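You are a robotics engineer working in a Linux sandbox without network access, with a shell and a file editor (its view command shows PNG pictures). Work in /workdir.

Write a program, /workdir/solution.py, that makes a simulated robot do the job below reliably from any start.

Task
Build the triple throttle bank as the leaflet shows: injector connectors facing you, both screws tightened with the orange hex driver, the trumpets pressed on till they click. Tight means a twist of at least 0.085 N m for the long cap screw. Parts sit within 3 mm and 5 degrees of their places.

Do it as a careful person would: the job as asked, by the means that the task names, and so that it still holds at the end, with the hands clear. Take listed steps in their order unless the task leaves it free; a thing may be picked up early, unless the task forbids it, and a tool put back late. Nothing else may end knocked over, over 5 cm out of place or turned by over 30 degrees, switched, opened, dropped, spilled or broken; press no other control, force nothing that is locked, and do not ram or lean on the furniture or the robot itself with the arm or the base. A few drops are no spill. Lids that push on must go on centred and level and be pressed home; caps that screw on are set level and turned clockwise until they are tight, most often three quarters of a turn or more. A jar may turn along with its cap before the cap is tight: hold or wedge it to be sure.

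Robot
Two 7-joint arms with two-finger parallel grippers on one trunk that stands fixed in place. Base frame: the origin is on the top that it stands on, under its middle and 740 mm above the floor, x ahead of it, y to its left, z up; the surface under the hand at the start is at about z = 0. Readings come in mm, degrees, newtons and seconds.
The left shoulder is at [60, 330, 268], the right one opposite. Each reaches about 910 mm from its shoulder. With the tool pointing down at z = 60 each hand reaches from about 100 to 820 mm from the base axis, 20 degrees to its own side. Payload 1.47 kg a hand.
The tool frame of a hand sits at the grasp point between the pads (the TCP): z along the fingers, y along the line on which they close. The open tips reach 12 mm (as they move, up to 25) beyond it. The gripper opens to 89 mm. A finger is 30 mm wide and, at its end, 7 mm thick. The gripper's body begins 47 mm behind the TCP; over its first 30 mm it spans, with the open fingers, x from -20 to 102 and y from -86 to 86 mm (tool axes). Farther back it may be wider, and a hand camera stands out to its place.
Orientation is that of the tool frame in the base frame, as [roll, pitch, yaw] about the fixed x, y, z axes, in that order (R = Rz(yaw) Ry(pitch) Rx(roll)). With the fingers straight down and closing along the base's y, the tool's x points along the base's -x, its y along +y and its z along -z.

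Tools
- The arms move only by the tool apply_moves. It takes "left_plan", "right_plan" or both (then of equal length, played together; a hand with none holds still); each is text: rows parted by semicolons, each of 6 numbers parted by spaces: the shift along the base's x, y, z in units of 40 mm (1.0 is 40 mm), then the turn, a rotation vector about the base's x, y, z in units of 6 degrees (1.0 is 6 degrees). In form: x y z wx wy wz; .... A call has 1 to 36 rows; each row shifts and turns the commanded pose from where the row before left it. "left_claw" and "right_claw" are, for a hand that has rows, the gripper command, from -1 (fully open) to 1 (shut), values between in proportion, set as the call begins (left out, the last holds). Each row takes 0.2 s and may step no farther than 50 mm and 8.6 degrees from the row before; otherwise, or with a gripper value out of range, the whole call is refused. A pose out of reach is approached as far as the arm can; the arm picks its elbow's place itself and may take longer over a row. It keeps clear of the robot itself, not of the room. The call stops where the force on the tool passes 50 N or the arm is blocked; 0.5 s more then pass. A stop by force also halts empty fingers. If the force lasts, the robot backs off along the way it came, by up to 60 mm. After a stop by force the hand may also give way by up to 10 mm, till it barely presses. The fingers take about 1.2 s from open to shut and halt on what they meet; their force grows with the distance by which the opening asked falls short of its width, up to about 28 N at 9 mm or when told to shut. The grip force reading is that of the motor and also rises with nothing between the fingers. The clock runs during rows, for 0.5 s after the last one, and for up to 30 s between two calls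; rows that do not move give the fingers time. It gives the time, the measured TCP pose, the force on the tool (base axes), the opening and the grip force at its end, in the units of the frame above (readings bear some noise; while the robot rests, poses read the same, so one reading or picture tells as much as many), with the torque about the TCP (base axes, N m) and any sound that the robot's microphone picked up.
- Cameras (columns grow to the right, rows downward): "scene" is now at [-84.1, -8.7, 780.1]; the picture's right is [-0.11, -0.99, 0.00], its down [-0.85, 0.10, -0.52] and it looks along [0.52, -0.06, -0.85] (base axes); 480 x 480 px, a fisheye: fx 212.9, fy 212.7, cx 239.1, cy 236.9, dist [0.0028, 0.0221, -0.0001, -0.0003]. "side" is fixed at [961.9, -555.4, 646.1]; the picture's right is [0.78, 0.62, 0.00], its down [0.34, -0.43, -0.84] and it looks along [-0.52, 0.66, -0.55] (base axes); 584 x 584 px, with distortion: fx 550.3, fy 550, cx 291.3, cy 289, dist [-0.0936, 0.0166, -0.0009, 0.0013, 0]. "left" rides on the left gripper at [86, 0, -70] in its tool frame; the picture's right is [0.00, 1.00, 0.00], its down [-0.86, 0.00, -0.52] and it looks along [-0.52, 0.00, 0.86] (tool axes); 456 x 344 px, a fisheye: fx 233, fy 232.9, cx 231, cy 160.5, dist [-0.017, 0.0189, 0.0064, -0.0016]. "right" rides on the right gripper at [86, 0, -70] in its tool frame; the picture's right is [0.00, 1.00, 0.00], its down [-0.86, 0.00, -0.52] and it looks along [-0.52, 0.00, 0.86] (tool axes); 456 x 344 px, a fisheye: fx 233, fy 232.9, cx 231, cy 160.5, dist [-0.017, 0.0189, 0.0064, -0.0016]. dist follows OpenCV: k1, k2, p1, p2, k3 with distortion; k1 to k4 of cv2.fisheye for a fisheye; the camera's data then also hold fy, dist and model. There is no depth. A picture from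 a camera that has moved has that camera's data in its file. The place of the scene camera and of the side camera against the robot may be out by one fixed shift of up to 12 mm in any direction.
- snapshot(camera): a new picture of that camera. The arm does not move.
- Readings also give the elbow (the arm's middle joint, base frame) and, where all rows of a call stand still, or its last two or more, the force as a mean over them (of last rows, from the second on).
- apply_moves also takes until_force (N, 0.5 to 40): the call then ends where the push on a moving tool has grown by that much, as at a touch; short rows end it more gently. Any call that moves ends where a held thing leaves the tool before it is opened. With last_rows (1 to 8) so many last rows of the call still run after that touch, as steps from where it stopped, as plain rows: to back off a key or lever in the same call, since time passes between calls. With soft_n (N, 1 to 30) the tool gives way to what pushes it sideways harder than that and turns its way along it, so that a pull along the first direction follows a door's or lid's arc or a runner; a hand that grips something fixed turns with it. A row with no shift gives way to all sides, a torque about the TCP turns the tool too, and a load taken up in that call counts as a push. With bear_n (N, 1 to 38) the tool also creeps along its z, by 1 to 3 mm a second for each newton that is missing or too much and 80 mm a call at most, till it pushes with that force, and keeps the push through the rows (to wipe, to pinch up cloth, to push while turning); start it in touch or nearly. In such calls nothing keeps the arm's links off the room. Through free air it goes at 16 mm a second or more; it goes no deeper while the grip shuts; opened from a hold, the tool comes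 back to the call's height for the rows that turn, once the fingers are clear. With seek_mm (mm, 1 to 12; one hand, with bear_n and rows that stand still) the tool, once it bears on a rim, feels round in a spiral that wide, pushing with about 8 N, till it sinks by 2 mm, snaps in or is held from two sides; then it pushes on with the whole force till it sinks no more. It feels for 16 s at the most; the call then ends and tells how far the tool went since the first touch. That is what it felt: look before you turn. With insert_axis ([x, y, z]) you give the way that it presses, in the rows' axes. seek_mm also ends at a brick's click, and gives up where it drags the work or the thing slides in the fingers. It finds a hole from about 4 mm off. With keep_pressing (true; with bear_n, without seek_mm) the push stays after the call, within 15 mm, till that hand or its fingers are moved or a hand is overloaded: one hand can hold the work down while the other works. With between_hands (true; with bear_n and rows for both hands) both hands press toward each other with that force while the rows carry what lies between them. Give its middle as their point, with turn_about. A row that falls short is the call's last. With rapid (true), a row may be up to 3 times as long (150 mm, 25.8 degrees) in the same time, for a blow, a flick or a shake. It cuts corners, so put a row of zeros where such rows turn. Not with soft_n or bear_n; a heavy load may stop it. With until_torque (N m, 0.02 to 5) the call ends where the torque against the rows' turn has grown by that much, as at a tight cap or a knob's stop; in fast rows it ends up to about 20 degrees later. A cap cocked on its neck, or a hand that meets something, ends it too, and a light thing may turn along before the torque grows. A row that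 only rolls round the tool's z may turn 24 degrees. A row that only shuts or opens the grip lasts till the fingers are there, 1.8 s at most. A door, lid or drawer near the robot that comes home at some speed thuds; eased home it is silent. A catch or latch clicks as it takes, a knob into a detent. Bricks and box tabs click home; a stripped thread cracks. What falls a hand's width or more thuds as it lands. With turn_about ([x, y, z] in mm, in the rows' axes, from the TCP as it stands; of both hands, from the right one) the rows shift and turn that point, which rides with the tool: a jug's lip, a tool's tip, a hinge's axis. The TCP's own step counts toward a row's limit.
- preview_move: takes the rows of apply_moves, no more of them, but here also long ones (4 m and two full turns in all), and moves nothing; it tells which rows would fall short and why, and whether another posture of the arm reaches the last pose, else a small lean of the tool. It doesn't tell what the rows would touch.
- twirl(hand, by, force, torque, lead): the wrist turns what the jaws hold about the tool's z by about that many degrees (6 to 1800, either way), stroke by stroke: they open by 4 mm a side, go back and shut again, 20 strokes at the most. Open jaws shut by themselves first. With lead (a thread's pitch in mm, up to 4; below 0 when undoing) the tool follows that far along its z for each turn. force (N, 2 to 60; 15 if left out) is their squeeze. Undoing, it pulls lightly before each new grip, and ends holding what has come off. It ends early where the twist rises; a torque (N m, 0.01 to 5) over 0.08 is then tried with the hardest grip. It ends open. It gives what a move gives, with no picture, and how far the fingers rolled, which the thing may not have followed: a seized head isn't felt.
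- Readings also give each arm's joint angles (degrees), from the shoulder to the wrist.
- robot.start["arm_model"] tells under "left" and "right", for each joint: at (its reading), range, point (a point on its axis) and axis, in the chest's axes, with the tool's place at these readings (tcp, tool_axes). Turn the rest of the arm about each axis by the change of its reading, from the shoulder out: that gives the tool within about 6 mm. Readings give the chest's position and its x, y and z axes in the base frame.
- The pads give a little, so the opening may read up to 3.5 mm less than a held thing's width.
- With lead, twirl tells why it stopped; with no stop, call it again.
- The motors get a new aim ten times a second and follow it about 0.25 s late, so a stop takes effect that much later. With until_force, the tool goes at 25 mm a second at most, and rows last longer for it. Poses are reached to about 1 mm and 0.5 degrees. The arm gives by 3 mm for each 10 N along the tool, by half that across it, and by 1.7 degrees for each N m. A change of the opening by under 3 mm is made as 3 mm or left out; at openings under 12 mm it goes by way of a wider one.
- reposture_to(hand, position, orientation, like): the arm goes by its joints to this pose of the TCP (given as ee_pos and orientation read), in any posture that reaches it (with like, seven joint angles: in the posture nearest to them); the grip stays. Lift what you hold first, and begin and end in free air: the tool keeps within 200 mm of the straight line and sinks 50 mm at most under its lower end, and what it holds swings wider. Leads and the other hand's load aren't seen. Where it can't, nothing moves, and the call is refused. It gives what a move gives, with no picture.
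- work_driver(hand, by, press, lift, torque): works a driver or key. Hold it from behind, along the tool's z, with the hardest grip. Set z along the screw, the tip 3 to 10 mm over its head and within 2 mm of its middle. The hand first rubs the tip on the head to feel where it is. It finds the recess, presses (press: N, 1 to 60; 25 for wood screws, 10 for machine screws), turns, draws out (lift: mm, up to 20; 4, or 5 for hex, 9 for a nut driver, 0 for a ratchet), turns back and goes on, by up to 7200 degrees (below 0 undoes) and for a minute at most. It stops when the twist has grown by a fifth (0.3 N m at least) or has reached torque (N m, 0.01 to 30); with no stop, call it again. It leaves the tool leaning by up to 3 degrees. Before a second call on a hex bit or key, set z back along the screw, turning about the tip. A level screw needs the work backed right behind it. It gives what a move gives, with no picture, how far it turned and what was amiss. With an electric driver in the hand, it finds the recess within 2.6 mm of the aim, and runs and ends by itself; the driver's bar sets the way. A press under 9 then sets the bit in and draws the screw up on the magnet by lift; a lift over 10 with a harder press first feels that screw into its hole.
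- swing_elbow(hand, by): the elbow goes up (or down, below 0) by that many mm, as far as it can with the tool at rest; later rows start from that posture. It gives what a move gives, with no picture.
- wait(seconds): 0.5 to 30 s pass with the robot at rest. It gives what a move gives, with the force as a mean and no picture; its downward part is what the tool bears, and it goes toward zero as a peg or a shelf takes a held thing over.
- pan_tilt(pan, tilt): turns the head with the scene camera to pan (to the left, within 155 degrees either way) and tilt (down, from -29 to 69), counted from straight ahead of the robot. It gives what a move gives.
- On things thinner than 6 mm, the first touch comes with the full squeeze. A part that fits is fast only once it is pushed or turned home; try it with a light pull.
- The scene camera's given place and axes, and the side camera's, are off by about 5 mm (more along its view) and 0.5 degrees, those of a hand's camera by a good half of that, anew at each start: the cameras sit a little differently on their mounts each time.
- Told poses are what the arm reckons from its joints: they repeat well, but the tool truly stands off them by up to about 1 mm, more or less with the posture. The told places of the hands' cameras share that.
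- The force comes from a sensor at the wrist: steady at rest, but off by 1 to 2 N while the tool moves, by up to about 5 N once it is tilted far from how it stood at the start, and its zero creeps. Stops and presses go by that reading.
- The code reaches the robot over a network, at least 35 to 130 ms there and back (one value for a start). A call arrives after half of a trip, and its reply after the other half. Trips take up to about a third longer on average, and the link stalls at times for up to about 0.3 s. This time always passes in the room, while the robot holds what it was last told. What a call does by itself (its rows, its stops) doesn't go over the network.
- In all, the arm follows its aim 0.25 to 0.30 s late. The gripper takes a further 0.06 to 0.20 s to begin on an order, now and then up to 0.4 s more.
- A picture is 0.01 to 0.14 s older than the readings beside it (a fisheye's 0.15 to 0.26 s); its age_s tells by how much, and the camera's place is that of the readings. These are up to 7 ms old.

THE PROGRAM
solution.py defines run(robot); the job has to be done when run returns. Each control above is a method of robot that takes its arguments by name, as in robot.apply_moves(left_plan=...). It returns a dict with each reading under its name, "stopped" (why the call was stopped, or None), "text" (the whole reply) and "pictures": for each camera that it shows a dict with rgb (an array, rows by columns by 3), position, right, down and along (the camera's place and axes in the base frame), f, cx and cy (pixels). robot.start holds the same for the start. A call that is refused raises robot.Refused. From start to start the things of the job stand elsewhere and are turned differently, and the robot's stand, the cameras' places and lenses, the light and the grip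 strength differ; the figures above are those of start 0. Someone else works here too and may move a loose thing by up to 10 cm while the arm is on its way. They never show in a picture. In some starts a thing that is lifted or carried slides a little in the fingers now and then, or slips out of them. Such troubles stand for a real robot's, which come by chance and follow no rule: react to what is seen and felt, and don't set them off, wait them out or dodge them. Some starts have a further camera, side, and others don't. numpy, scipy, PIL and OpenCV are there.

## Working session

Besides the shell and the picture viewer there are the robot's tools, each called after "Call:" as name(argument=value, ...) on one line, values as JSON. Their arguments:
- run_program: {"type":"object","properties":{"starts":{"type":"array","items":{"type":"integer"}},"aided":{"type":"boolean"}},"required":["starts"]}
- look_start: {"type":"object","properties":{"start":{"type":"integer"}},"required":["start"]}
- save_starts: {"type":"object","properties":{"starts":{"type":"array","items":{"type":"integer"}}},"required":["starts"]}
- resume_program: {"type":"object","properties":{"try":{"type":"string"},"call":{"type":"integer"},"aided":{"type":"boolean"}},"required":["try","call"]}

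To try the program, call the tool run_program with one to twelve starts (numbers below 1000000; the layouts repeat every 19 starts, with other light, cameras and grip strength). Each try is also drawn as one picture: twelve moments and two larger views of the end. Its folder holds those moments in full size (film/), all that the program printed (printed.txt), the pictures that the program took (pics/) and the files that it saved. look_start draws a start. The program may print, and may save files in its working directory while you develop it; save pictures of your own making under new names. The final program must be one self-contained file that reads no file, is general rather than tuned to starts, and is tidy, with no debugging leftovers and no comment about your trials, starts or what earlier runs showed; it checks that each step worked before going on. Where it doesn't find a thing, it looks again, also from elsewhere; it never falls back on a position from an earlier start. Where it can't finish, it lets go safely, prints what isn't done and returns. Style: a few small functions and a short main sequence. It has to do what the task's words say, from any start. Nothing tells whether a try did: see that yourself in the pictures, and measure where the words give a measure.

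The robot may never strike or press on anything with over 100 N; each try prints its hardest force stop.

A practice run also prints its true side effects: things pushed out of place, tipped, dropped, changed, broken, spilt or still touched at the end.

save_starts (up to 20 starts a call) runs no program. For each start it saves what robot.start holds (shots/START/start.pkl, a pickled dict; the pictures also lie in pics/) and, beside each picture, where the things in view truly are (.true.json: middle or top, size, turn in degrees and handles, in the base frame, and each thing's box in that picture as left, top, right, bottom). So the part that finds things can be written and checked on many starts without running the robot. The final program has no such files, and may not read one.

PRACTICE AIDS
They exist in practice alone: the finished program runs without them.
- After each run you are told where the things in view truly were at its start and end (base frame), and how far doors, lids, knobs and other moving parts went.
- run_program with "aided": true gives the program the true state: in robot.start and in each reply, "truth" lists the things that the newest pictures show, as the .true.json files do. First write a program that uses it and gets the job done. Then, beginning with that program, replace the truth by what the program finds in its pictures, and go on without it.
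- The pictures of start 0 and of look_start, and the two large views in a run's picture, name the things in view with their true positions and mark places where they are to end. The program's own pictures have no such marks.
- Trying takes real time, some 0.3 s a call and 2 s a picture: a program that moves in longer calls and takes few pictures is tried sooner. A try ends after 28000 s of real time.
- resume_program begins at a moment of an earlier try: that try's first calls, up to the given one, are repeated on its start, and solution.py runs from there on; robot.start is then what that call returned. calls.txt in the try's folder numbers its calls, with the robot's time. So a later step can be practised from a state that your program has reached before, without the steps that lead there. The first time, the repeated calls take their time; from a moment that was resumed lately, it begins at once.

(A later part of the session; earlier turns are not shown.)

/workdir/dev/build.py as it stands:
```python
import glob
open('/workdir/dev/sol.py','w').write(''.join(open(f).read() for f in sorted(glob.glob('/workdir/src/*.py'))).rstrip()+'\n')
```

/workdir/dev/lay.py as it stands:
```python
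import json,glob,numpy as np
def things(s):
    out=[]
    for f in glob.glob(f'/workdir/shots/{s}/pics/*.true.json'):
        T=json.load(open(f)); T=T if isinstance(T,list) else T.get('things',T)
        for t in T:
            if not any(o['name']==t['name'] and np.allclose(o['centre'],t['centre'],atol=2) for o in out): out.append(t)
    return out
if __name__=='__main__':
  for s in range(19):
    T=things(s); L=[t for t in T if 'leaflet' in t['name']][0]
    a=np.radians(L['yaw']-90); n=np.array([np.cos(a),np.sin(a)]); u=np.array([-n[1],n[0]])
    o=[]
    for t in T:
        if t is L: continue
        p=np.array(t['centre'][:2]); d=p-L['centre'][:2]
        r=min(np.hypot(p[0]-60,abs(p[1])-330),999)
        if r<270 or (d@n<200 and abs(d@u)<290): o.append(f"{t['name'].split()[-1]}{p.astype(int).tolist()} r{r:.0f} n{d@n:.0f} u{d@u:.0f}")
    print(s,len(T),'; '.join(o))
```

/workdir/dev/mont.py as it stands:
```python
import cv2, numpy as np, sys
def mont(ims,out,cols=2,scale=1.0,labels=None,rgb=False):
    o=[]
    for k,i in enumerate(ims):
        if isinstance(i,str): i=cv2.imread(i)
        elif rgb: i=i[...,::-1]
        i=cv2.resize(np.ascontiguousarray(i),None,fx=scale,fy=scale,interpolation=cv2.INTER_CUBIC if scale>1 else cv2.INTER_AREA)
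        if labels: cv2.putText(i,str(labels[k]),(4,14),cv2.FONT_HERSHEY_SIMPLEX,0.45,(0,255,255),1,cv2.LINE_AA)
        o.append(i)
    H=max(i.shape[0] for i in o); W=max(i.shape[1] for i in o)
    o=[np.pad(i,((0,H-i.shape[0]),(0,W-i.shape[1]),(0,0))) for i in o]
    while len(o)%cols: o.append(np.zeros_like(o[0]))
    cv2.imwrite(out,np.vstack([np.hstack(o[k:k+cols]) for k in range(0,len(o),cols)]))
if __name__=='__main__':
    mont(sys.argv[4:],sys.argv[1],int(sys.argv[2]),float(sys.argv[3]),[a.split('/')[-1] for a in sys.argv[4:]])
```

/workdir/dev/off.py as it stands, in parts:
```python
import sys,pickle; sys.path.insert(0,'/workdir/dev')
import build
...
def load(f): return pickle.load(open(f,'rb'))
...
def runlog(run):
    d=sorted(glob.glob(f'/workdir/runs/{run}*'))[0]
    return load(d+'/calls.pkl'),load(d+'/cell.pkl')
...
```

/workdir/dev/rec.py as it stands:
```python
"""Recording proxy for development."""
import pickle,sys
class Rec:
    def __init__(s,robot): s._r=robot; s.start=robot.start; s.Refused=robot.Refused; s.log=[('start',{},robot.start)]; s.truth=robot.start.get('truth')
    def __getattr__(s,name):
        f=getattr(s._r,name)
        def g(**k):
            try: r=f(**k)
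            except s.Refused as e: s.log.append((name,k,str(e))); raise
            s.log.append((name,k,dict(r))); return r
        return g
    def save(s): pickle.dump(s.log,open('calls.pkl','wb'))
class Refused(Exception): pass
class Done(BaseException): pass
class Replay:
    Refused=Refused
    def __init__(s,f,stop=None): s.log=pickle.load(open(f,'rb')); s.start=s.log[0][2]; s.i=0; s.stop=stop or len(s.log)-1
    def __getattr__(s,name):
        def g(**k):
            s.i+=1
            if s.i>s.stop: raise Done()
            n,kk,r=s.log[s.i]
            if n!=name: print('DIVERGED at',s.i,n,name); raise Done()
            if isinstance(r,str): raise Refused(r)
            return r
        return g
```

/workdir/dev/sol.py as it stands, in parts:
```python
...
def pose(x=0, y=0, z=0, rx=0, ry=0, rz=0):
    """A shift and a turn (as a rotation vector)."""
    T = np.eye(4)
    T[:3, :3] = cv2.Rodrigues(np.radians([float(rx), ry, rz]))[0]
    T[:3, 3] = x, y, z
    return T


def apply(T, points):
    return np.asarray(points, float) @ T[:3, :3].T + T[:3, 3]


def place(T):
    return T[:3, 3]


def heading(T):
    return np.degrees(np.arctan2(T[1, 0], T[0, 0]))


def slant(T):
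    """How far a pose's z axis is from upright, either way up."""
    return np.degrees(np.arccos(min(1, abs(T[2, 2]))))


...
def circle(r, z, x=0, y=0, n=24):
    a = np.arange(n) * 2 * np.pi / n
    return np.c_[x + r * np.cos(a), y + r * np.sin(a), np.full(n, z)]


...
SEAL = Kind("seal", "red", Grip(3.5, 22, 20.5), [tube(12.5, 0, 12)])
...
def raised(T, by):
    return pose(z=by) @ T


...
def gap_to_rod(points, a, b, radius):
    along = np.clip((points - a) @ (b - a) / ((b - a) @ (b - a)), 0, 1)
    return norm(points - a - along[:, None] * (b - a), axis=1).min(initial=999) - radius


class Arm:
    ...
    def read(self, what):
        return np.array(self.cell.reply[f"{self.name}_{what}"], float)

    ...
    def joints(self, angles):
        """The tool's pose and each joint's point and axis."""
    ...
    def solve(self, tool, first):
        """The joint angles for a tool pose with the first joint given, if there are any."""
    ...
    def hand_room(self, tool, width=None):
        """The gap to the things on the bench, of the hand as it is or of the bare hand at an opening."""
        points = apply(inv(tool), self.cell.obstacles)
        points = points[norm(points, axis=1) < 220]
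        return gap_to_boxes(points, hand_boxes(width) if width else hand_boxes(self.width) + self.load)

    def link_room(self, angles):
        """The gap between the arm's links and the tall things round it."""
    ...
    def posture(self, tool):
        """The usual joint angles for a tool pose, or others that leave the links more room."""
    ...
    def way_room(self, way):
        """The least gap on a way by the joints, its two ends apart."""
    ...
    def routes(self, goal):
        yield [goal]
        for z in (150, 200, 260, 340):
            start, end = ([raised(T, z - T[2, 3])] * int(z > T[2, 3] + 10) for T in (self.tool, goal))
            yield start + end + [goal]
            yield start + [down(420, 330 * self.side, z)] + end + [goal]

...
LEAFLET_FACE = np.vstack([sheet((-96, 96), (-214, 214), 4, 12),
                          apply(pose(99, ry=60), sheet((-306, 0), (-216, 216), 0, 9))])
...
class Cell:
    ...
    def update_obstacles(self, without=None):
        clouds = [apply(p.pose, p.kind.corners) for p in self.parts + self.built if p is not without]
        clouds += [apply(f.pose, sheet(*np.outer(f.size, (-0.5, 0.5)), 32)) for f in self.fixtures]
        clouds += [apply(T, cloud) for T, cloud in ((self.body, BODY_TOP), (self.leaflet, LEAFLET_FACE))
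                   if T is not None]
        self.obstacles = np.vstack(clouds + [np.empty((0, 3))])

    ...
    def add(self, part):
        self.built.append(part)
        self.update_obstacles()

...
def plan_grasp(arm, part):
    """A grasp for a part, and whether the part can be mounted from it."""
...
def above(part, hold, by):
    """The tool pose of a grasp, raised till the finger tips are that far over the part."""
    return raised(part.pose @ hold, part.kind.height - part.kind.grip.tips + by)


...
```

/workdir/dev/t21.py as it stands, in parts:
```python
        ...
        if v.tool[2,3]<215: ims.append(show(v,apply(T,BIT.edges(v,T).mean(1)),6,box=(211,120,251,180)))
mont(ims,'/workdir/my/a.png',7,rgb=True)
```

```bash
cd /workdir && grep -l "hardest press" runs/03*/trace.txt runs/026*/trace.txt; grep -n -m1 -B8 "hardest press" runs/035_start12/trace.txt | cut -c1-220; echo; grep -n -B22 -m1 "seal was missed" runs/035_start7/trace.txt | cut -c1-170; python3 - <<'EOF'
import sys; sys.path.insert(0,'/workdir/dev')
from off import *
L,c=runlog('035_start12')
for i in (562,566,607): print(L[i][2]['text'][:330].replace('\n',' | '),'\n')
EOF
```

```text
runs/035_start12/trace.txt
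510-    #371 465s apply r [240.9 -311.0 119.8 h-14.9 t19.9] F [ 0.4 -0.6  0.3] w 14.7  
511-  > put_back right
512-    #372 468s repos r [583.3 -521.6 119.7 h-15.1 t20.2] F [ 0.3 -0.6  0.4] w 14.7  
513-    > check_hold right
514-      #374 HELD spacer err(tool) [-0.6  0.5 -0.5] tilt 0 dyaw  w 14.7
515-      SLIDE brass [-0.2 -0.1  0.1] tilt 0.4 s0.96
516-    < check_hold 
517-    #375 473s apply r [583.6 -520.7 53.0 h-15.1 t20.0] F [ 0.3 -0.5  0.3] w 14.7 {'until_force': 5} {'the right upper arm leant on something, up to 26 N': ''}
518:    #376 478s apply r [584.8 -520.1 40.7 h-15.0 t19.9] F [ 0.5 -0.3  0.7] w 14.7 {'until_force': 4} {'stopped': "stopped in row 18 (right hand): the force on the tool changed by as much as was asked; the commanded po

62-    = fit_part () seal[487.5 -360.7 -0.0 h0.0] s1.00 -> seal[487.5 -361.0 -0.0 h0.0] s1.00
63-    #65 84s apply r [486.9 -361.6 47.3 h0.2] F [-0.1  0.3 -0.2] w 33.5 {'until_force': 8} 
64-    #66 85s apply r [487.9 -360.2 47.6 h0.2] F [-0.1  0.1  0.1] w 33.5 {'until_force': 8} 
65-    #67 86s apply r [487.1 -362.0 47.3 h0.2] F [0.  0.2 0. ] w 33.5 {'until_force': 8} 
66-    #68 87s apply r [487.7 -360.3 47.5 h0.2] F [-0.2 -0.1 -0.1] w 33.5 {'until_force': 8} 
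67-    #69 88s apply r [487.0 -360.8 46.3 h0.2] F [-0.3  0.   0.1] w 33.5 {'until_force': 8} 
68-    #71 look TRUE seal [488.0, -360.0, 6.0] y-12.0 t0
69-    = fit_part () seal[487.5 -361.0 -0.0 h0.0] s1.00 -> seal[487.7 -361.0 -0.0 h0.0] s1.00
70-  < close_in seal[487.7 -361.0 -0.0 h0.0] s1.00
71-  > take right seal[487.7 -361.0 -0.0 h0.0] s1.00 [-0.0 -0.0 28.5 h-0.0]
72-    #72 90s apply r [488.2 -361.4 47.7 h0.2] F [-0.3  0.  -0.3] w 33.5 {'until_force': 8} 
73-    #73 91s apply r [488.1 -361.4 47.5 h0.2] F [-0.3  0.  -0.3] w 33.5 {'until_force': 8} 
74-    #74 92s apply r [487.1 -360.6 46.2 h0.2] F [-0.3  0.1 -0.2] w 33.5 {'until_force': 8} 
75-    #75 92s apply r [487.2 -360.8 46.3 h0.2] F [-0.2  0.5 -0.4] w 33.5 {'until_force': 8} 
76-    #76 93s apply r [488.4 -361.8 47.5 h0.2] F [-0.2  0.  -0.5] w 33.5 {'until_force': 8} 
77-    #77 95s apply r [486.8 -360.9 27.8 h0.1] F [-0.2  0.1 -0.5] w 33.5 {'until_force': 8} 
78-    #78 95s apply r [487.8 -360.5 29.1 h0.2] F [ 0.1  0.1 -0.1] w 33.5 {'until_force': 8} 
79-    #79 96s apply r [487.0 -360.8 28.0 h0.2] F [-0.2  0.1 -0.4] w 33.5 {'until_force': 8} 
80-    #80 97s apply r [488.0 -360.3 28.1 h0.2] F [-0.3  0.3 -0.5] w 33.5 {'until_force': 8} 
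81-    #81 98s apply r [488.0 -361.0 28.6 h0.2] F [-0.7  0.2  0.2] w 33.5 {'until_force': 8} 
82-    #82 99s apply r [487.6 -360.7 29.1 h0.2] F [-0.1  0.   0.3] w 16.8 {'right_claw': 0.5393258426966292} 
83-    #83 100s apply r [487.7 -360.9 29.0 h0.2] F [-0.3  0.  -0.2] w 33.5 {'right_claw': 0.2359550561797753} 
84:    ! take the seal was missed
clock: 779.4 | left_ee_pos: [474.8, -64.2, 222.7] | left_orientation: [179.6, -0.5, 145.0] | left_contact_force: [-0.3, 0.0, -0.9] | left_wrist_torque: [0.0, -0.07, 0.02] | left_width: 26.9 | left_grip_force: 28.2 | left_joint angles: [15.7, 23.8, 34.4, 90.9, -14.3, 70.3, -162.2] | left_elbow: [203.8, 259.0, 518.9] | right_ee_pos: [420.3, -469.6, 

clock: 891.0 | left_ee_pos: [477.2, -63.0, 218.8] | left_orientation: [179.9, -1.1, -41.6] | left_contact_force: [-0.3, 0.2, -0.2] | left_mean force: [-0.25, 0.03, 1.86] | left_wrist_torque: [-0.03, -0.06, -0.01] | left_width: 26.9 | left_grip_force: 27.9 | left_joint angles: [27.0, 20.3, 19.3, 93.6, -7.1, 66.1, 6.3] | left_elbow: [184.0, 246.9,  

clock: 1010.5 | left_ee_pos: [474.9, -66.9, 219.0] | left_orientation: [-179.5, 0.6, -85.1] | left_contact_force: [-0.2, 0.2, -0.9] | left_mean force: [-0.33, 0.31, 2.66] | left_wrist_torque: [0.01, -0.06, -0.01] | left_width: 26.9 | left_grip_force: 27.7 | left_joint angles: [36.4, 20.8, 9.2, 91.6, -4.4, 68.0, -38.4] | left_elbow: [177.9, 233.0, 
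```

```bash
cd /workdir && cat >> dev/off.py <<'EOF'
def cell_at(run,i=None):
    L,c=runlog(run); K={k.name:k for k in vars(sol).values() if isinstance(k,Kind)}
    fix=lambda p: p and p._replace(kind=K[p.kind.name])
    c.parts=[fix(p) for p in c.parts]; c.built=[fix(p) for p in c.built]
    for a in c.arms: a.held=fix(a.held)
    if i: c.reply=L[i][2]
    c.update_obstacles(); return c
EOF
cat > dev/t22.py <<'EOF'
import sys; sys.path.insert(0,'/workdir/dev')
from off import *
c=cell_at('035_start2',170); a=c.arms[0]
p=[p for p in c.parts if p.kind is SEAL and p.score>0.3][0]
h,f=plan_grasp(a,p); T=p.pose@h; print(place(T),heading(T),slant(T),f, place(c.leaflet),heading(c.leaflet))
for z in (-8.5,10,40,70,71.5,100,130):
    G=above(p,h,z); q=a.posture(G); print(z,q,q is not None and (round(a.link_room(q)),round(a.hand_room(G))))
    if q is None: print('   ',[(f,None if (s:=a.solve(G,f)) is None else round(a.link_room(s))) for f in (30,45,15,60,0,80,-20)])
G=above(p,h,70)
for r in a.routes(G):
    way=[a.read('joint angles'),*map(a.posture,r)]
    print([place(T).round().tolist() for T in r],[q is not None for q in way],all(q is not None for q in way) and a.way_room(way))
EOF
python3 dev/t22.py
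```

```text
[ 219.5 -346.1   29.7] -15.000000000000002 19.999999999999993 False [228. -72.   0.] 7.0
-8.5 [ 45.  -36.3 -67.3 171.  -39.5  55.6  35.2] (20, 3)
10 [ 30.  -32.4 -47.2 171.7 -25.5  55.8  25.7] (20, 9)
40 [ 30.  -41.4 -45.4 169.9 -26.1  66.   28.6] (16, 1)
70 [-20.  -38.2  12.4 168.4   9.4  69.6  -1.4] (9, -2)
71.5 [-20.  -38.5  12.4 168.3   9.4  70.   -1.4] (8, -2)
100 None False
    [(30, -16), (45, -10), (15, -16), (60, None), (0, -17), (80, None), (-20, -10)]
130 None False
    [(30, -27), (45, -17), (15, -25), (60, None), (0, -28), (80, None), (-20, -22)]
[[220.0, -346.0, 108.0]] [True, True] -6.257135312085296
[[220.0, -346.0, 150.0], [220.0, -346.0, 108.0]] [True, False, True] False
[[420.0, -330.0, 150.0], [220.0, -346.0, 150.0], [220.0, -346.0, 108.0]] [True, True, False, True] False
[[220.0, -346.0, 200.0], [220.0, -346.0, 108.0]] [True, False, True] False
[[420.0, -330.0, 200.0], [220.0, -346.0, 200.0], [220.0, -346.0, 108.0]] [True, True, False, True] False
[[449.0, -25.0, 260.0], [220.0, -346.0, 260.0], [220.0, -346.0, 108.0]] [True, True, False, True] False
[[449.0, -25.0, 260.0], [420.0, -330.0, 260.0], [220.0, -346.0, 260.0], [220.0, -346.0, 108.0]] [True, True, True, False, True] False
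[[449.0, -25.0, 340.0], [220.0, -346.0, 340.0], [220.0, -346.0, 108.0]] [True, True, True, True] -42.54922527905427
[[449.0, -25.0, 340.0], [420.0, -330.0, 340.0], [220.0, -346.0, 340.0], [220.0, -346.0, 108.0]] [True, True, True, True, True] -42.54922527905427
```

```bash
cd /workdir && python3 - <<'EOF'
import sys; sys.path.insert(0,'/workdir/dev')
from off import *
L,c=runlog('035_start12'); a=c.arms[0]
for i in range(370,382):
    r=L[i][2]
    if 'right_ee_pos' in r:
        q=np.array(r['right_joint angles']); T,p,ax=a.joints(q)
        print(i,L[i][0],r['clock'],q,r['right_elbow'],p[1],p[2],[k for k in r if 'leant' in k or 'hardest' in k], L[i][1].get('like') and np.array(L[i][1]['like']))
print(c.leaflet[:2,3],heading(c.leaflet))
import collections
for run in sorted(glob.glob('runs/03[45]*')):
    L,c=runlog(run.split('/')[1]); Q=np.array([r[2][h+'_joint angles'] for r in L if isinstance(r[2],dict) and 'left_ee_pos' in r[2] for h in ('left','right')]); print(run,Q.min(0),Q.max(0))
EOF
ls runs/035_start12/film; grep -n "leant" runs/*/trace.txt | cut -c1-200
```

```text
370 apply_moves 463.6 [ 30.2 -23.7 -34.3 169.3 -10.   50.7  23.1] [6.9, -395.0, 554.1] [  60.  -329.9  268.1] [ -41.8 -389.1  536.4] [] None
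371 apply_moves 465.4 [ 27.8 -38.5 -29.2 164.4 -10.9  69.8  27.5] [-57.9, -421.0, 526.1] [  60.  -329.9  268.1] [-101.4 -414.9  497.4] [] None
372 reposture_to 468.3 [ 13.2  52.5 -53.   74.4  33.2  91.2 -24.1] [315.0, -313.1, 421.1] [  60.  -329.9  268.1] [ 286.4 -276.8  446.5] [] [ 15.   53.9 -56.3  74.7  35.8  92.  -25.7]
373 wait 469.4 [ 13.3  52.4 -53.   74.5  33.1  91.1 -24. ] [314.0, -312.9, 422.1] [  60.  -329.9  268.1] [ 286.  -276.5  446.9] [] None
375 apply_moves 473.1 [ 12.6  56.6 -49.3  78.   35.4  83.5 -24.6] [325.8, -311.9, 400.9] [  60.  -329.9  268.1] [ 298.8 -276.5  429.4] ['the right upper arm leant on something, up to 26 N'] None
376 apply_moves 477.6 [ 12.2  57.6 -48.4  78.   35.7  82.2 -24.6] [328.1, -311.9, 396.2] [  60.  -329.9  268.1] [ 301.9 -277.6  425.1] ['the right upper arm leant on something, up to 35 N', 'hardest press of base, trunk or arm so far'] None
377 apply_moves 478.7 [ 12.4  57.2 -48.5  78.7  35.7  81.9 -24.7] [326.9, -311.1, 396.9] [  60.  -329.9  268.1] [ 300.6 -277.   426.8] ['the right upper arm leant on something, up to 33 N', 'hardest press of base, trunk or arm so far'] None
378 apply_moves 481.2 [ 12.3  50.5 -50.5  75.   30.9  90.3 -23. ] [310.0, -317.0, 429.1] [  60.  -329.9  268.1] [ 280.9 -281.7  454.5] ['the right upper arm leant on something, up to 33 N', 'hardest press of base, trunk or arm so far'] None
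379 reposture_to 482.6 [ 29.3  30.6 -59.9 100.   28.7  66.1 -24.3] [231.9, -286.0, 506.8] [  60.  -329.9  268.1] [ 190.1 -256.9  520.3] ['hardest press of base, trunk or arm so far'] [ 30.   31.5 -61.1  99.7  29.9  66.8 -24.8]
380 wait 483.7 [ 29.3  30.6 -59.8  99.9  28.7  66.2 -24.2] [231.9, -286.0, 506.8] [  60.  -329.9  268.1] [ 190.1 -256.9  520.3] ['hardest press of base, trunk or arm so far'] None
[192. -26.] 4.0
runs/034_start1 [  20.6  -34.8  -47.9   87.2  -25.7   26.6 -138.6] [ 78.5  31.2  22.8 142.8  16.5  84.4 119.8]
runs/034_start11 [ -19.9  -66.8  -73.1   70.8  -35.8   24.7 -168.3] [ 74.3  55.7  44.  169.5  59.3  93.7 126.7]
runs/034_start8 [  18.5  -33.8  -65.6   78.   -24.5   22.  -141.7] [ 83.5  42.5  29.8 159.   45.7  81.2 144.1]
runs/034_start9 [   5.5  -54.   -62.4   82.1  -35.5   27.5 -160. ] [ 62.4  40.7  44.9 171.2  34.8  91.1 131.2]
runs/035_start1 [   6.3  -58.5  -61.5   76.3  -27.3   26.5 -163.4] [ 78.5  41.3  45.7 168.2  55.5 107.7 135.8]
runs/035_start12 [   4.7  -59.8  -59.9   74.4  -33.5   26.7 -167.5] [ 81.1  57.6  46.3 169.7  43.8 102.3 135.4]
runs/035_start16 [ -19.7  -39.4  -64.5   78.6  -22.7   27.9 -162.7] [ 62.7  43.2  42.  168.6  46.1  98.2 135.3]
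runs/035_start2 [  19.3  -31.6  -47.9   87.1  -23.3   28.9 -140.5] [ 80.   38.8  22.7 142.2   7.7  80.8 120.8]
runs/035_start7 [  19.2  -53.5  -54.5   81.3  -40.8   25.2 -150.1] [ 78.2  43.7  23.2 169.7  37.8  81.9 120.2]
runs/035_start8 [  -3.6  -33.8  -50.5   86.9  -24.5   22.5 -141.7] [ 83.5  36.5  27.2 159.    7.1  81.2 127.5]
00_0s.png
01_51s.png
02_102s.png
03_142s.png
04_225s.png
05_348s.png
06_534s.png
07_698s.png
08_939s.png
09_1126s.png
10_1445s.png
11_1733s.png
runs/035_start12/trace.txt:517:    #375 473s apply r [583.6 -520.7 53.0 h-15.1 t20.0] F [ 0.3 -0.5  0.3] w 14.7 {'until_force': 5} {'the right upper arm leant on something, up to 26 N': ''}
runs/035_start12/trace.txt:518:    #376 478s apply r [584.8 -520.1 40.7 h-15.0 t19.9] F [ 0.5 -0.3  0.7] w 14.7 {'until_force': 4} {'stopped': "stopped in row 18 (right hand): the force on the tool ch
runs/035_start12/trace.txt:520:      #377 479s apply r [583.4 -520.3 41.4 h-15.0 t19.8] F [ 0.7 -0.6  0.8] w 23.7 {'right_claw': 0.46966292134831455} {'the right upper arm leant on something, up to 33
runs/035_start12/trace.txt:521:      #378 481s apply r [582.7 -521.2 123.8 h-15.1 t19.9] F [ 0.5 -0.6  0.5] w 23.7  {'the right upper arm leant on something, up to 33 N': '', 'hardest press of base, t
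```

View /workdir/runs/035_start12/film.png

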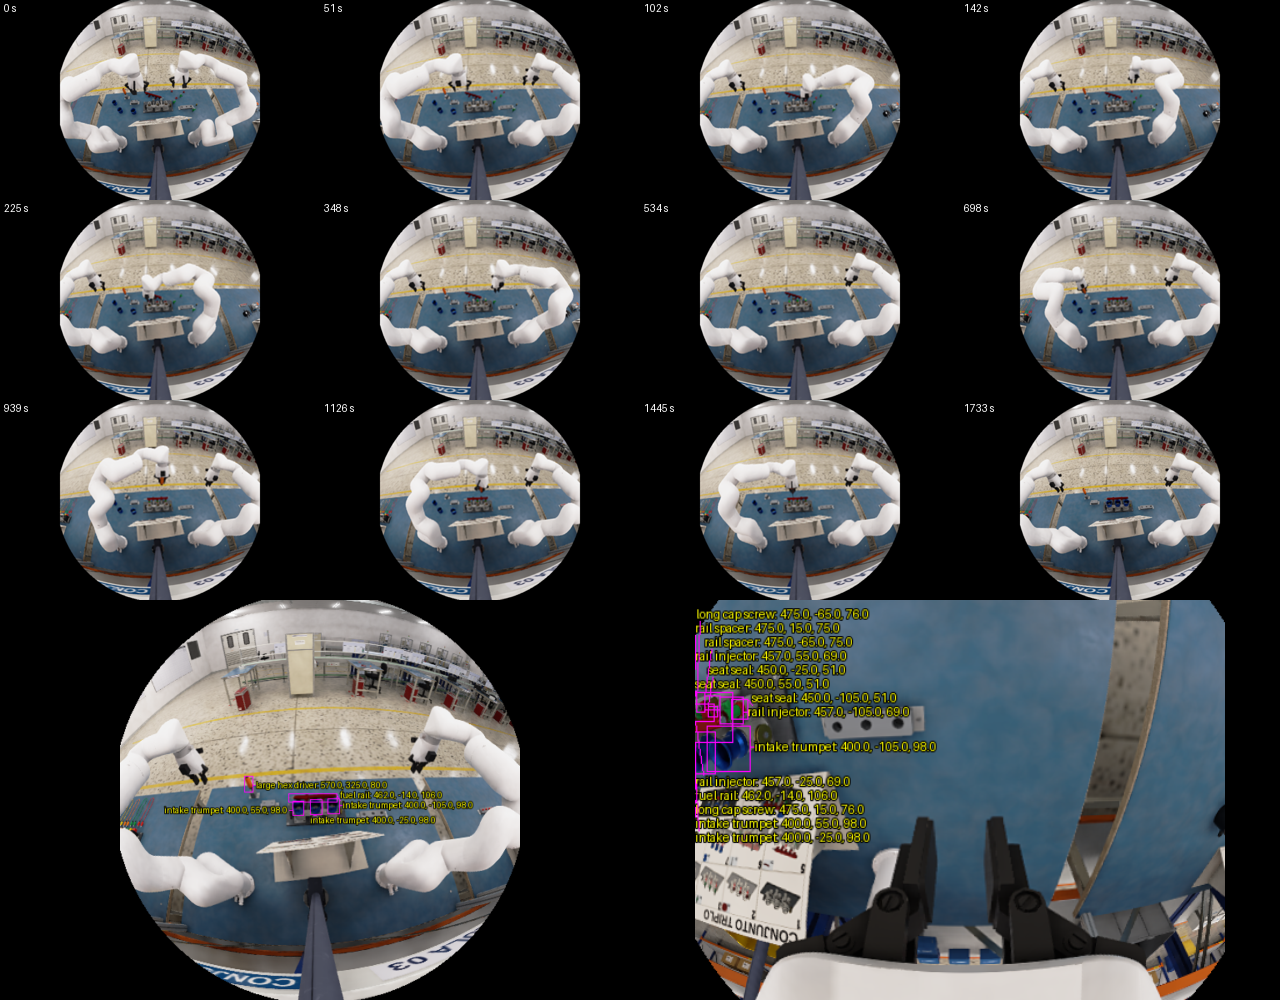

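```bash
cd /workdir && python3 - <<'EOF'
import sys; sys.path.insert(0,'/workdir/dev')
from off import *
def rods(a,q):
    tool,p,ax=a.joints(q); housing=p[1]-78*a.side*ax[1]
    R=[(p[1],housing,52),(housing,housing+0.4*(p[2]-housing),52),(p[1],p[2],52),(p[3],p[4],56)]
    tall=apply(a.cell.leaflet,LEAFLET_FACE)
    return np.array([gap_to_rod(tall,*r) for r in R])
L,_=runlog('035_start12'); c=cell_at('035_start12'); a=c.arms[0]
for i in (372,375,376,377,378):
    q=np.array(L[i][2]['right_joint angles']); print(i,q,rods(a,q))
c.reply=L[372][2]
for z in (0,-80):
  T=raised(a.tool,z)
  for f in (30,45,15,60,0,80,-20):
    q=a.solve(T,f); print(z,f,q,q is not None and rods(a,q))
print([t for t in L[0][2]['truth'] if 'leaf' in t['name']])
# least gaps over all runs
for run in sorted(glob.glob('runs/03[45]*')):
    n=run.split('/')[1]; L,_=runlog(n); c=cell_at(n); o=[]
    for a in c.arms:
        Q=[(rods(a,np.array(r[2][a.name+'_joint angles'])),i,r[2][a.name+'_joint angles']) for i,r in enumerate(L) if isinstance(r[2],dict) and 'left_ee_pos' in r[2] and i%2]
        g,i,q=min(Q,key=lambda e:e[0].min()); o.append(f'{a.name[0]} #{i} {g} {np.round(q[:3])}')
    print(n,*o)
EOF
```

```text
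372 [ 13.2  52.5 -53.   74.4  33.2  91.2 -24.1] [ 58.1  17.7  40.5 178.9]
375 [ 12.6  56.6 -49.3  78.   35.4  83.5 -24.6] [ 57.4  11.3  36.5 173.4]
376 [ 12.2  57.6 -48.4  78.   35.7  82.2 -24.6] [ 57.    9.6  35.7 172.6]
377 [ 12.4  57.2 -48.5  78.7  35.7  81.9 -24.7] [ 57.2  10.3  36.  172.8]
378 [ 12.3  50.5 -50.5  75.   30.9  90.3 -23. ] [ 57.1  20.1  43.4 182. ]
0 30 None False
0 45 None False
0 15 [ 15.   54.9 -57.2  73.9  36.6  92.8 -25.8] [ 59.9  15.   36.4 174.6]
0 60 None False
0 0 [  0.   43.7 -29.2  75.5  16.2  85.8 -14.6] [ 41.4  21.1  57.6 201. ]
0 80 None False
0 -20 [-20.   40.1   0.7  75.9  -1.8  84.1  -3.8] [ 15.5  10.5  68.9 224.5]
-80 30 None False
-80 45 None False
-80 15 [ 15.   61.2 -54.7  77.3  41.1  85.  -27.3] [ 59.9   4.8  28.8 166.2]
-80 60 None False
-80 0 [  0.   49.8 -28.1  79.1  19.   76.8 -15.8] [ 41.4  15.1  53.3 193.8]
-80 80 None False
-80 -20 [-20.   46.    0.6  79.6  -1.9  74.6  -3.5] [ 15.5   8.5  67.4 220.4]
[{'name': 'triple bank leaflet', 'centre': [191.0, -27.0, 133.0], 'size': [420.0, 193.0, 265.0], 'yaw': 94.0, 'tilt': 0, 'foot_top_z': [0.0, 265.0]}]
034_start1 r #175 [ 34.2  24.5  51.6 208.1] [ 26.  29. -19.] l #55 [ 52.3  52.3  86.  162.5] [26.  0. 13.]
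034_start11 r #349 [138.3 146.4 139.6  47.6] [ 32.  -5. -18.] l #1069 [ 22.8  13.7  69.4 231.4] [ 11.  46. -42.]
034_start8 r #85 [ 71.6  51.9  90.9 213.4] [ 22.  42. -52.] l #49 [ 32.5  35.1  49.9 201.7] [18. -4. 17.]
034_start9 r #455 [ 15.7  10.6  25.4 220.6] [  6.  29. -42.] l #809 [ 70.8  70.8 134.1 229.1] [ 6. 12. 34.]
035_start1 r #445 [ 36.5  16.4  41.6 188.5] [29. 41.  2.] l #649 [ 30.7  28.6  84.5 220.7] [ 8. 28. 45.]
035_start12 r #377 [ 57.2  10.3  36.  172.8] [ 12.  57. -48.] l #685 [ 44.2  44.2 105.2 238.1] [ 5. 10. 35.]
035_start16 r #343 [ 34.   14.7  28.4 200.2] [ 25.  43. -57.] l #939 [ 51.   51.  125.6 185.8] [-20. -36.   4.]
035_start2 r #83 [ 93.4  79.7  65.  147.7] [28. 39. -9.] l #55 [121.8 121.8 161.  137.6] [26. -0. 13.]
035_start7 r #295 [ 23.3   8.1  31.  209.8] [ 23.  40. -46.] l #169 [ 87.3  56.9  84.9 170.2] [29. 44. -3.]
035_start8 r #193 [ 41.1  41.1 110.1 314.1] [ -4. -30. -38.] l #45 [ 35.3  38.1  51.5 185.2] [18. -3. 13.]
```

```bash
cd /workdir && python3 - <<'EOF'
import sys; sys.path.insert(0,'/workdir/dev')
from off import *
def local(a,q):
    tool,p,ax=a.joints(q); u=(p[2]-p[1])/norm(p[2]-p[1]); u=ax[2]*np.sign(ax[2]@u); s=-a.side*ax[1]; f=np.cross(s,u); f*=-np.sign(f[2])
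    P=apply(a.cell.leaflet,LEAFLET_FACE); P=P[P[:,2]>200]
    return (P-p[1])@np.c_[u,s,f]
import matplotlib
EOF
python3 - <<'EOF'
import sys; sys.path.insert(0,'/workdir/dev')
from off import *
def local(a,q):
    tool,p,ax=a.joints(q); u=(p[2]-p[1])/norm(p[2]-p[1]); u=ax[2]*np.sign(ax[2]@u); s=-a.side*ax[1]; f=np.cross(s,u); f*=-np.sign(f[2])
    P=apply(a.cell.leaflet,LEAFLET_FACE); P=P[P[:,2]>200]
    return (P-p[1])@np.c_[u,s,f]
pts=[];hit=[]
for run in sorted(glob.glob('/workdir/runs/03[45]*')+glob.glob('/workdir/runs/02[3-6]*')):
    n=run.split('/')[-1]
    try: L,_=runlog(n); c=cell_at(n)
    except Exception as e: continue
    if c.leaflet is None: continue
    for a in c.arms:
        for i,r in enumerate(L):
            if isinstance(r[2],dict) and 'left_ee_pos' in r[2] and i%2:
                P=local(a,np.array(r[2][a.name+'_joint angles'])); P=P[(abs(P[:,2])<90)&(abs(P[:,1])<170)&(P[:,0]<280)]
                (hit if any('leant' in k and a.name in k for k in r[2]) else pts).append(P)
pts=np.vstack(pts); hit=np.vstack(hit); print(len(pts),len(hit))
ims=[]
for u0 in range(-40,240,35):
    im=np.full((360,520,3),255,np.uint8)
    for P,col in ((pts,(0,150,0)),(hit,(255,0,0))):
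        for u,s,f in P[(P[:,0]>=u0)&(P[:,0]<u0+35)]: cv2.circle(im,(int(160+2*s),int(180+2*f)),2,col,-1)
    cv2.circle(im,(160,180),104,(0,0,0)); t=np.clip((u0+17)/293,0,0.4); cv2.circle(im,(int(160+2*78*(1-t)),180),104,(0,0,255)); cv2.putText(im,f'u {u0}',(5,20),0,0.7,(0,0,0),2); ims.append(im)
mont(ims,'/workdir/my/a.png',4,0.7,rgb=True)
EOF
```

```text
55214 84Traceback (most recent call last):
  File "<stdin>", line 7, in <module>
ModuleNotFoundError: No module named 'matplotlib'
```

View /workdir/my/a.png

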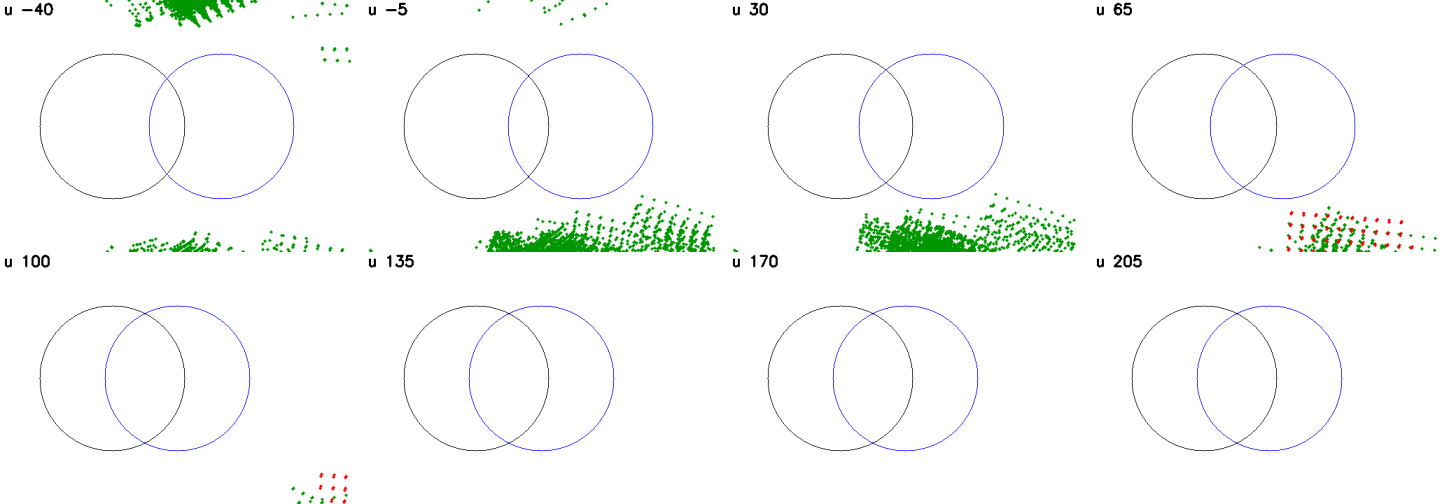

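```bash
cd /workdir && cat > dev/drops.py <<'EOF'
"""Where things were dropped and where they landed."""
import sys; sys.path.insert(0,'/workdir/dev')
from off import *
for d in sorted(sum([glob.glob(f'/workdir/runs/{a}*') for a in sys.argv[1:]],[])):
    L=load(d+'/calls.pkl'); seen=set()
    for i,(n,k,r) in enumerate(L):
        if not isinstance(r,dict): continue
        if 'left the tool' in str(r.get('stopped')) and not any('claw' in x for x in k):
            h='left' if 'left hand' in r['stopped'] else 'right'; j=i-1
            while h+'_ee_pos' not in L[j][2]: j-=1
            print(d.split('/')[-1],f'#{i}',n,np.round(L[j][2][h+'_ee_pos']),'->',np.round(r[h+'_ee_pos']),'w',L[j][2][h+'_width'],r[h+'_width'],r.get('heard'))
        for t in r.get('truth') or []:
            if t['tilt']>25 and t['foot_top_z'][0]<32 and (key:=(t['name'],tuple(np.round(np.array(t['centre'])/8)))) not in seen:
                seen.add(key); print('     lying',f'#{i}',t['name'],t['centre'],'tilt',t['tilt'])
EOF
python3 dev/drops.py 026_start1 034 035
```

```text
     lying #82 seat seal [625.0, -273.0, 12.0] tilt 90
026_start1 #145 apply_moves [ 446. -214.   42.] -> [ 447. -214.   58.] w 22.0 20.9 None
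     lying #179 seat seal [629.0, -270.0, 12.0] tilt 90
026_start10 #899 apply_moves [401.  55. 142.] -> [401.  55. 155.] w 52.8 41.6 None
034_start1 #83 apply_moves [554. -95.  38.] -> [554. -95. 107.] w 21.6 20.0 None
034_start1 #198 apply_moves [ 579. -254.  108.] -> [ 579. -254.   88.] w 22.0 20.5 None
034_start9 #892 apply_moves [569. 212.  61.] -> [569. 211. 128.] w 53.3 27.6 None
035_start1 #136 reposture_to [ 545. -150.  108.] -> [509. -91. 111.] w 22.0 20.9 None
     lying #469 rail spacer [513.0, -277.0, 14.0] tilt 86
035_start7 #470 reposture_to [ 488. -277.  118.] -> [ 488. -277.  118.] w 8.4 0.0 None
     lying #470 rail spacer [497.0, -280.0, 7.0] tilt 90
```

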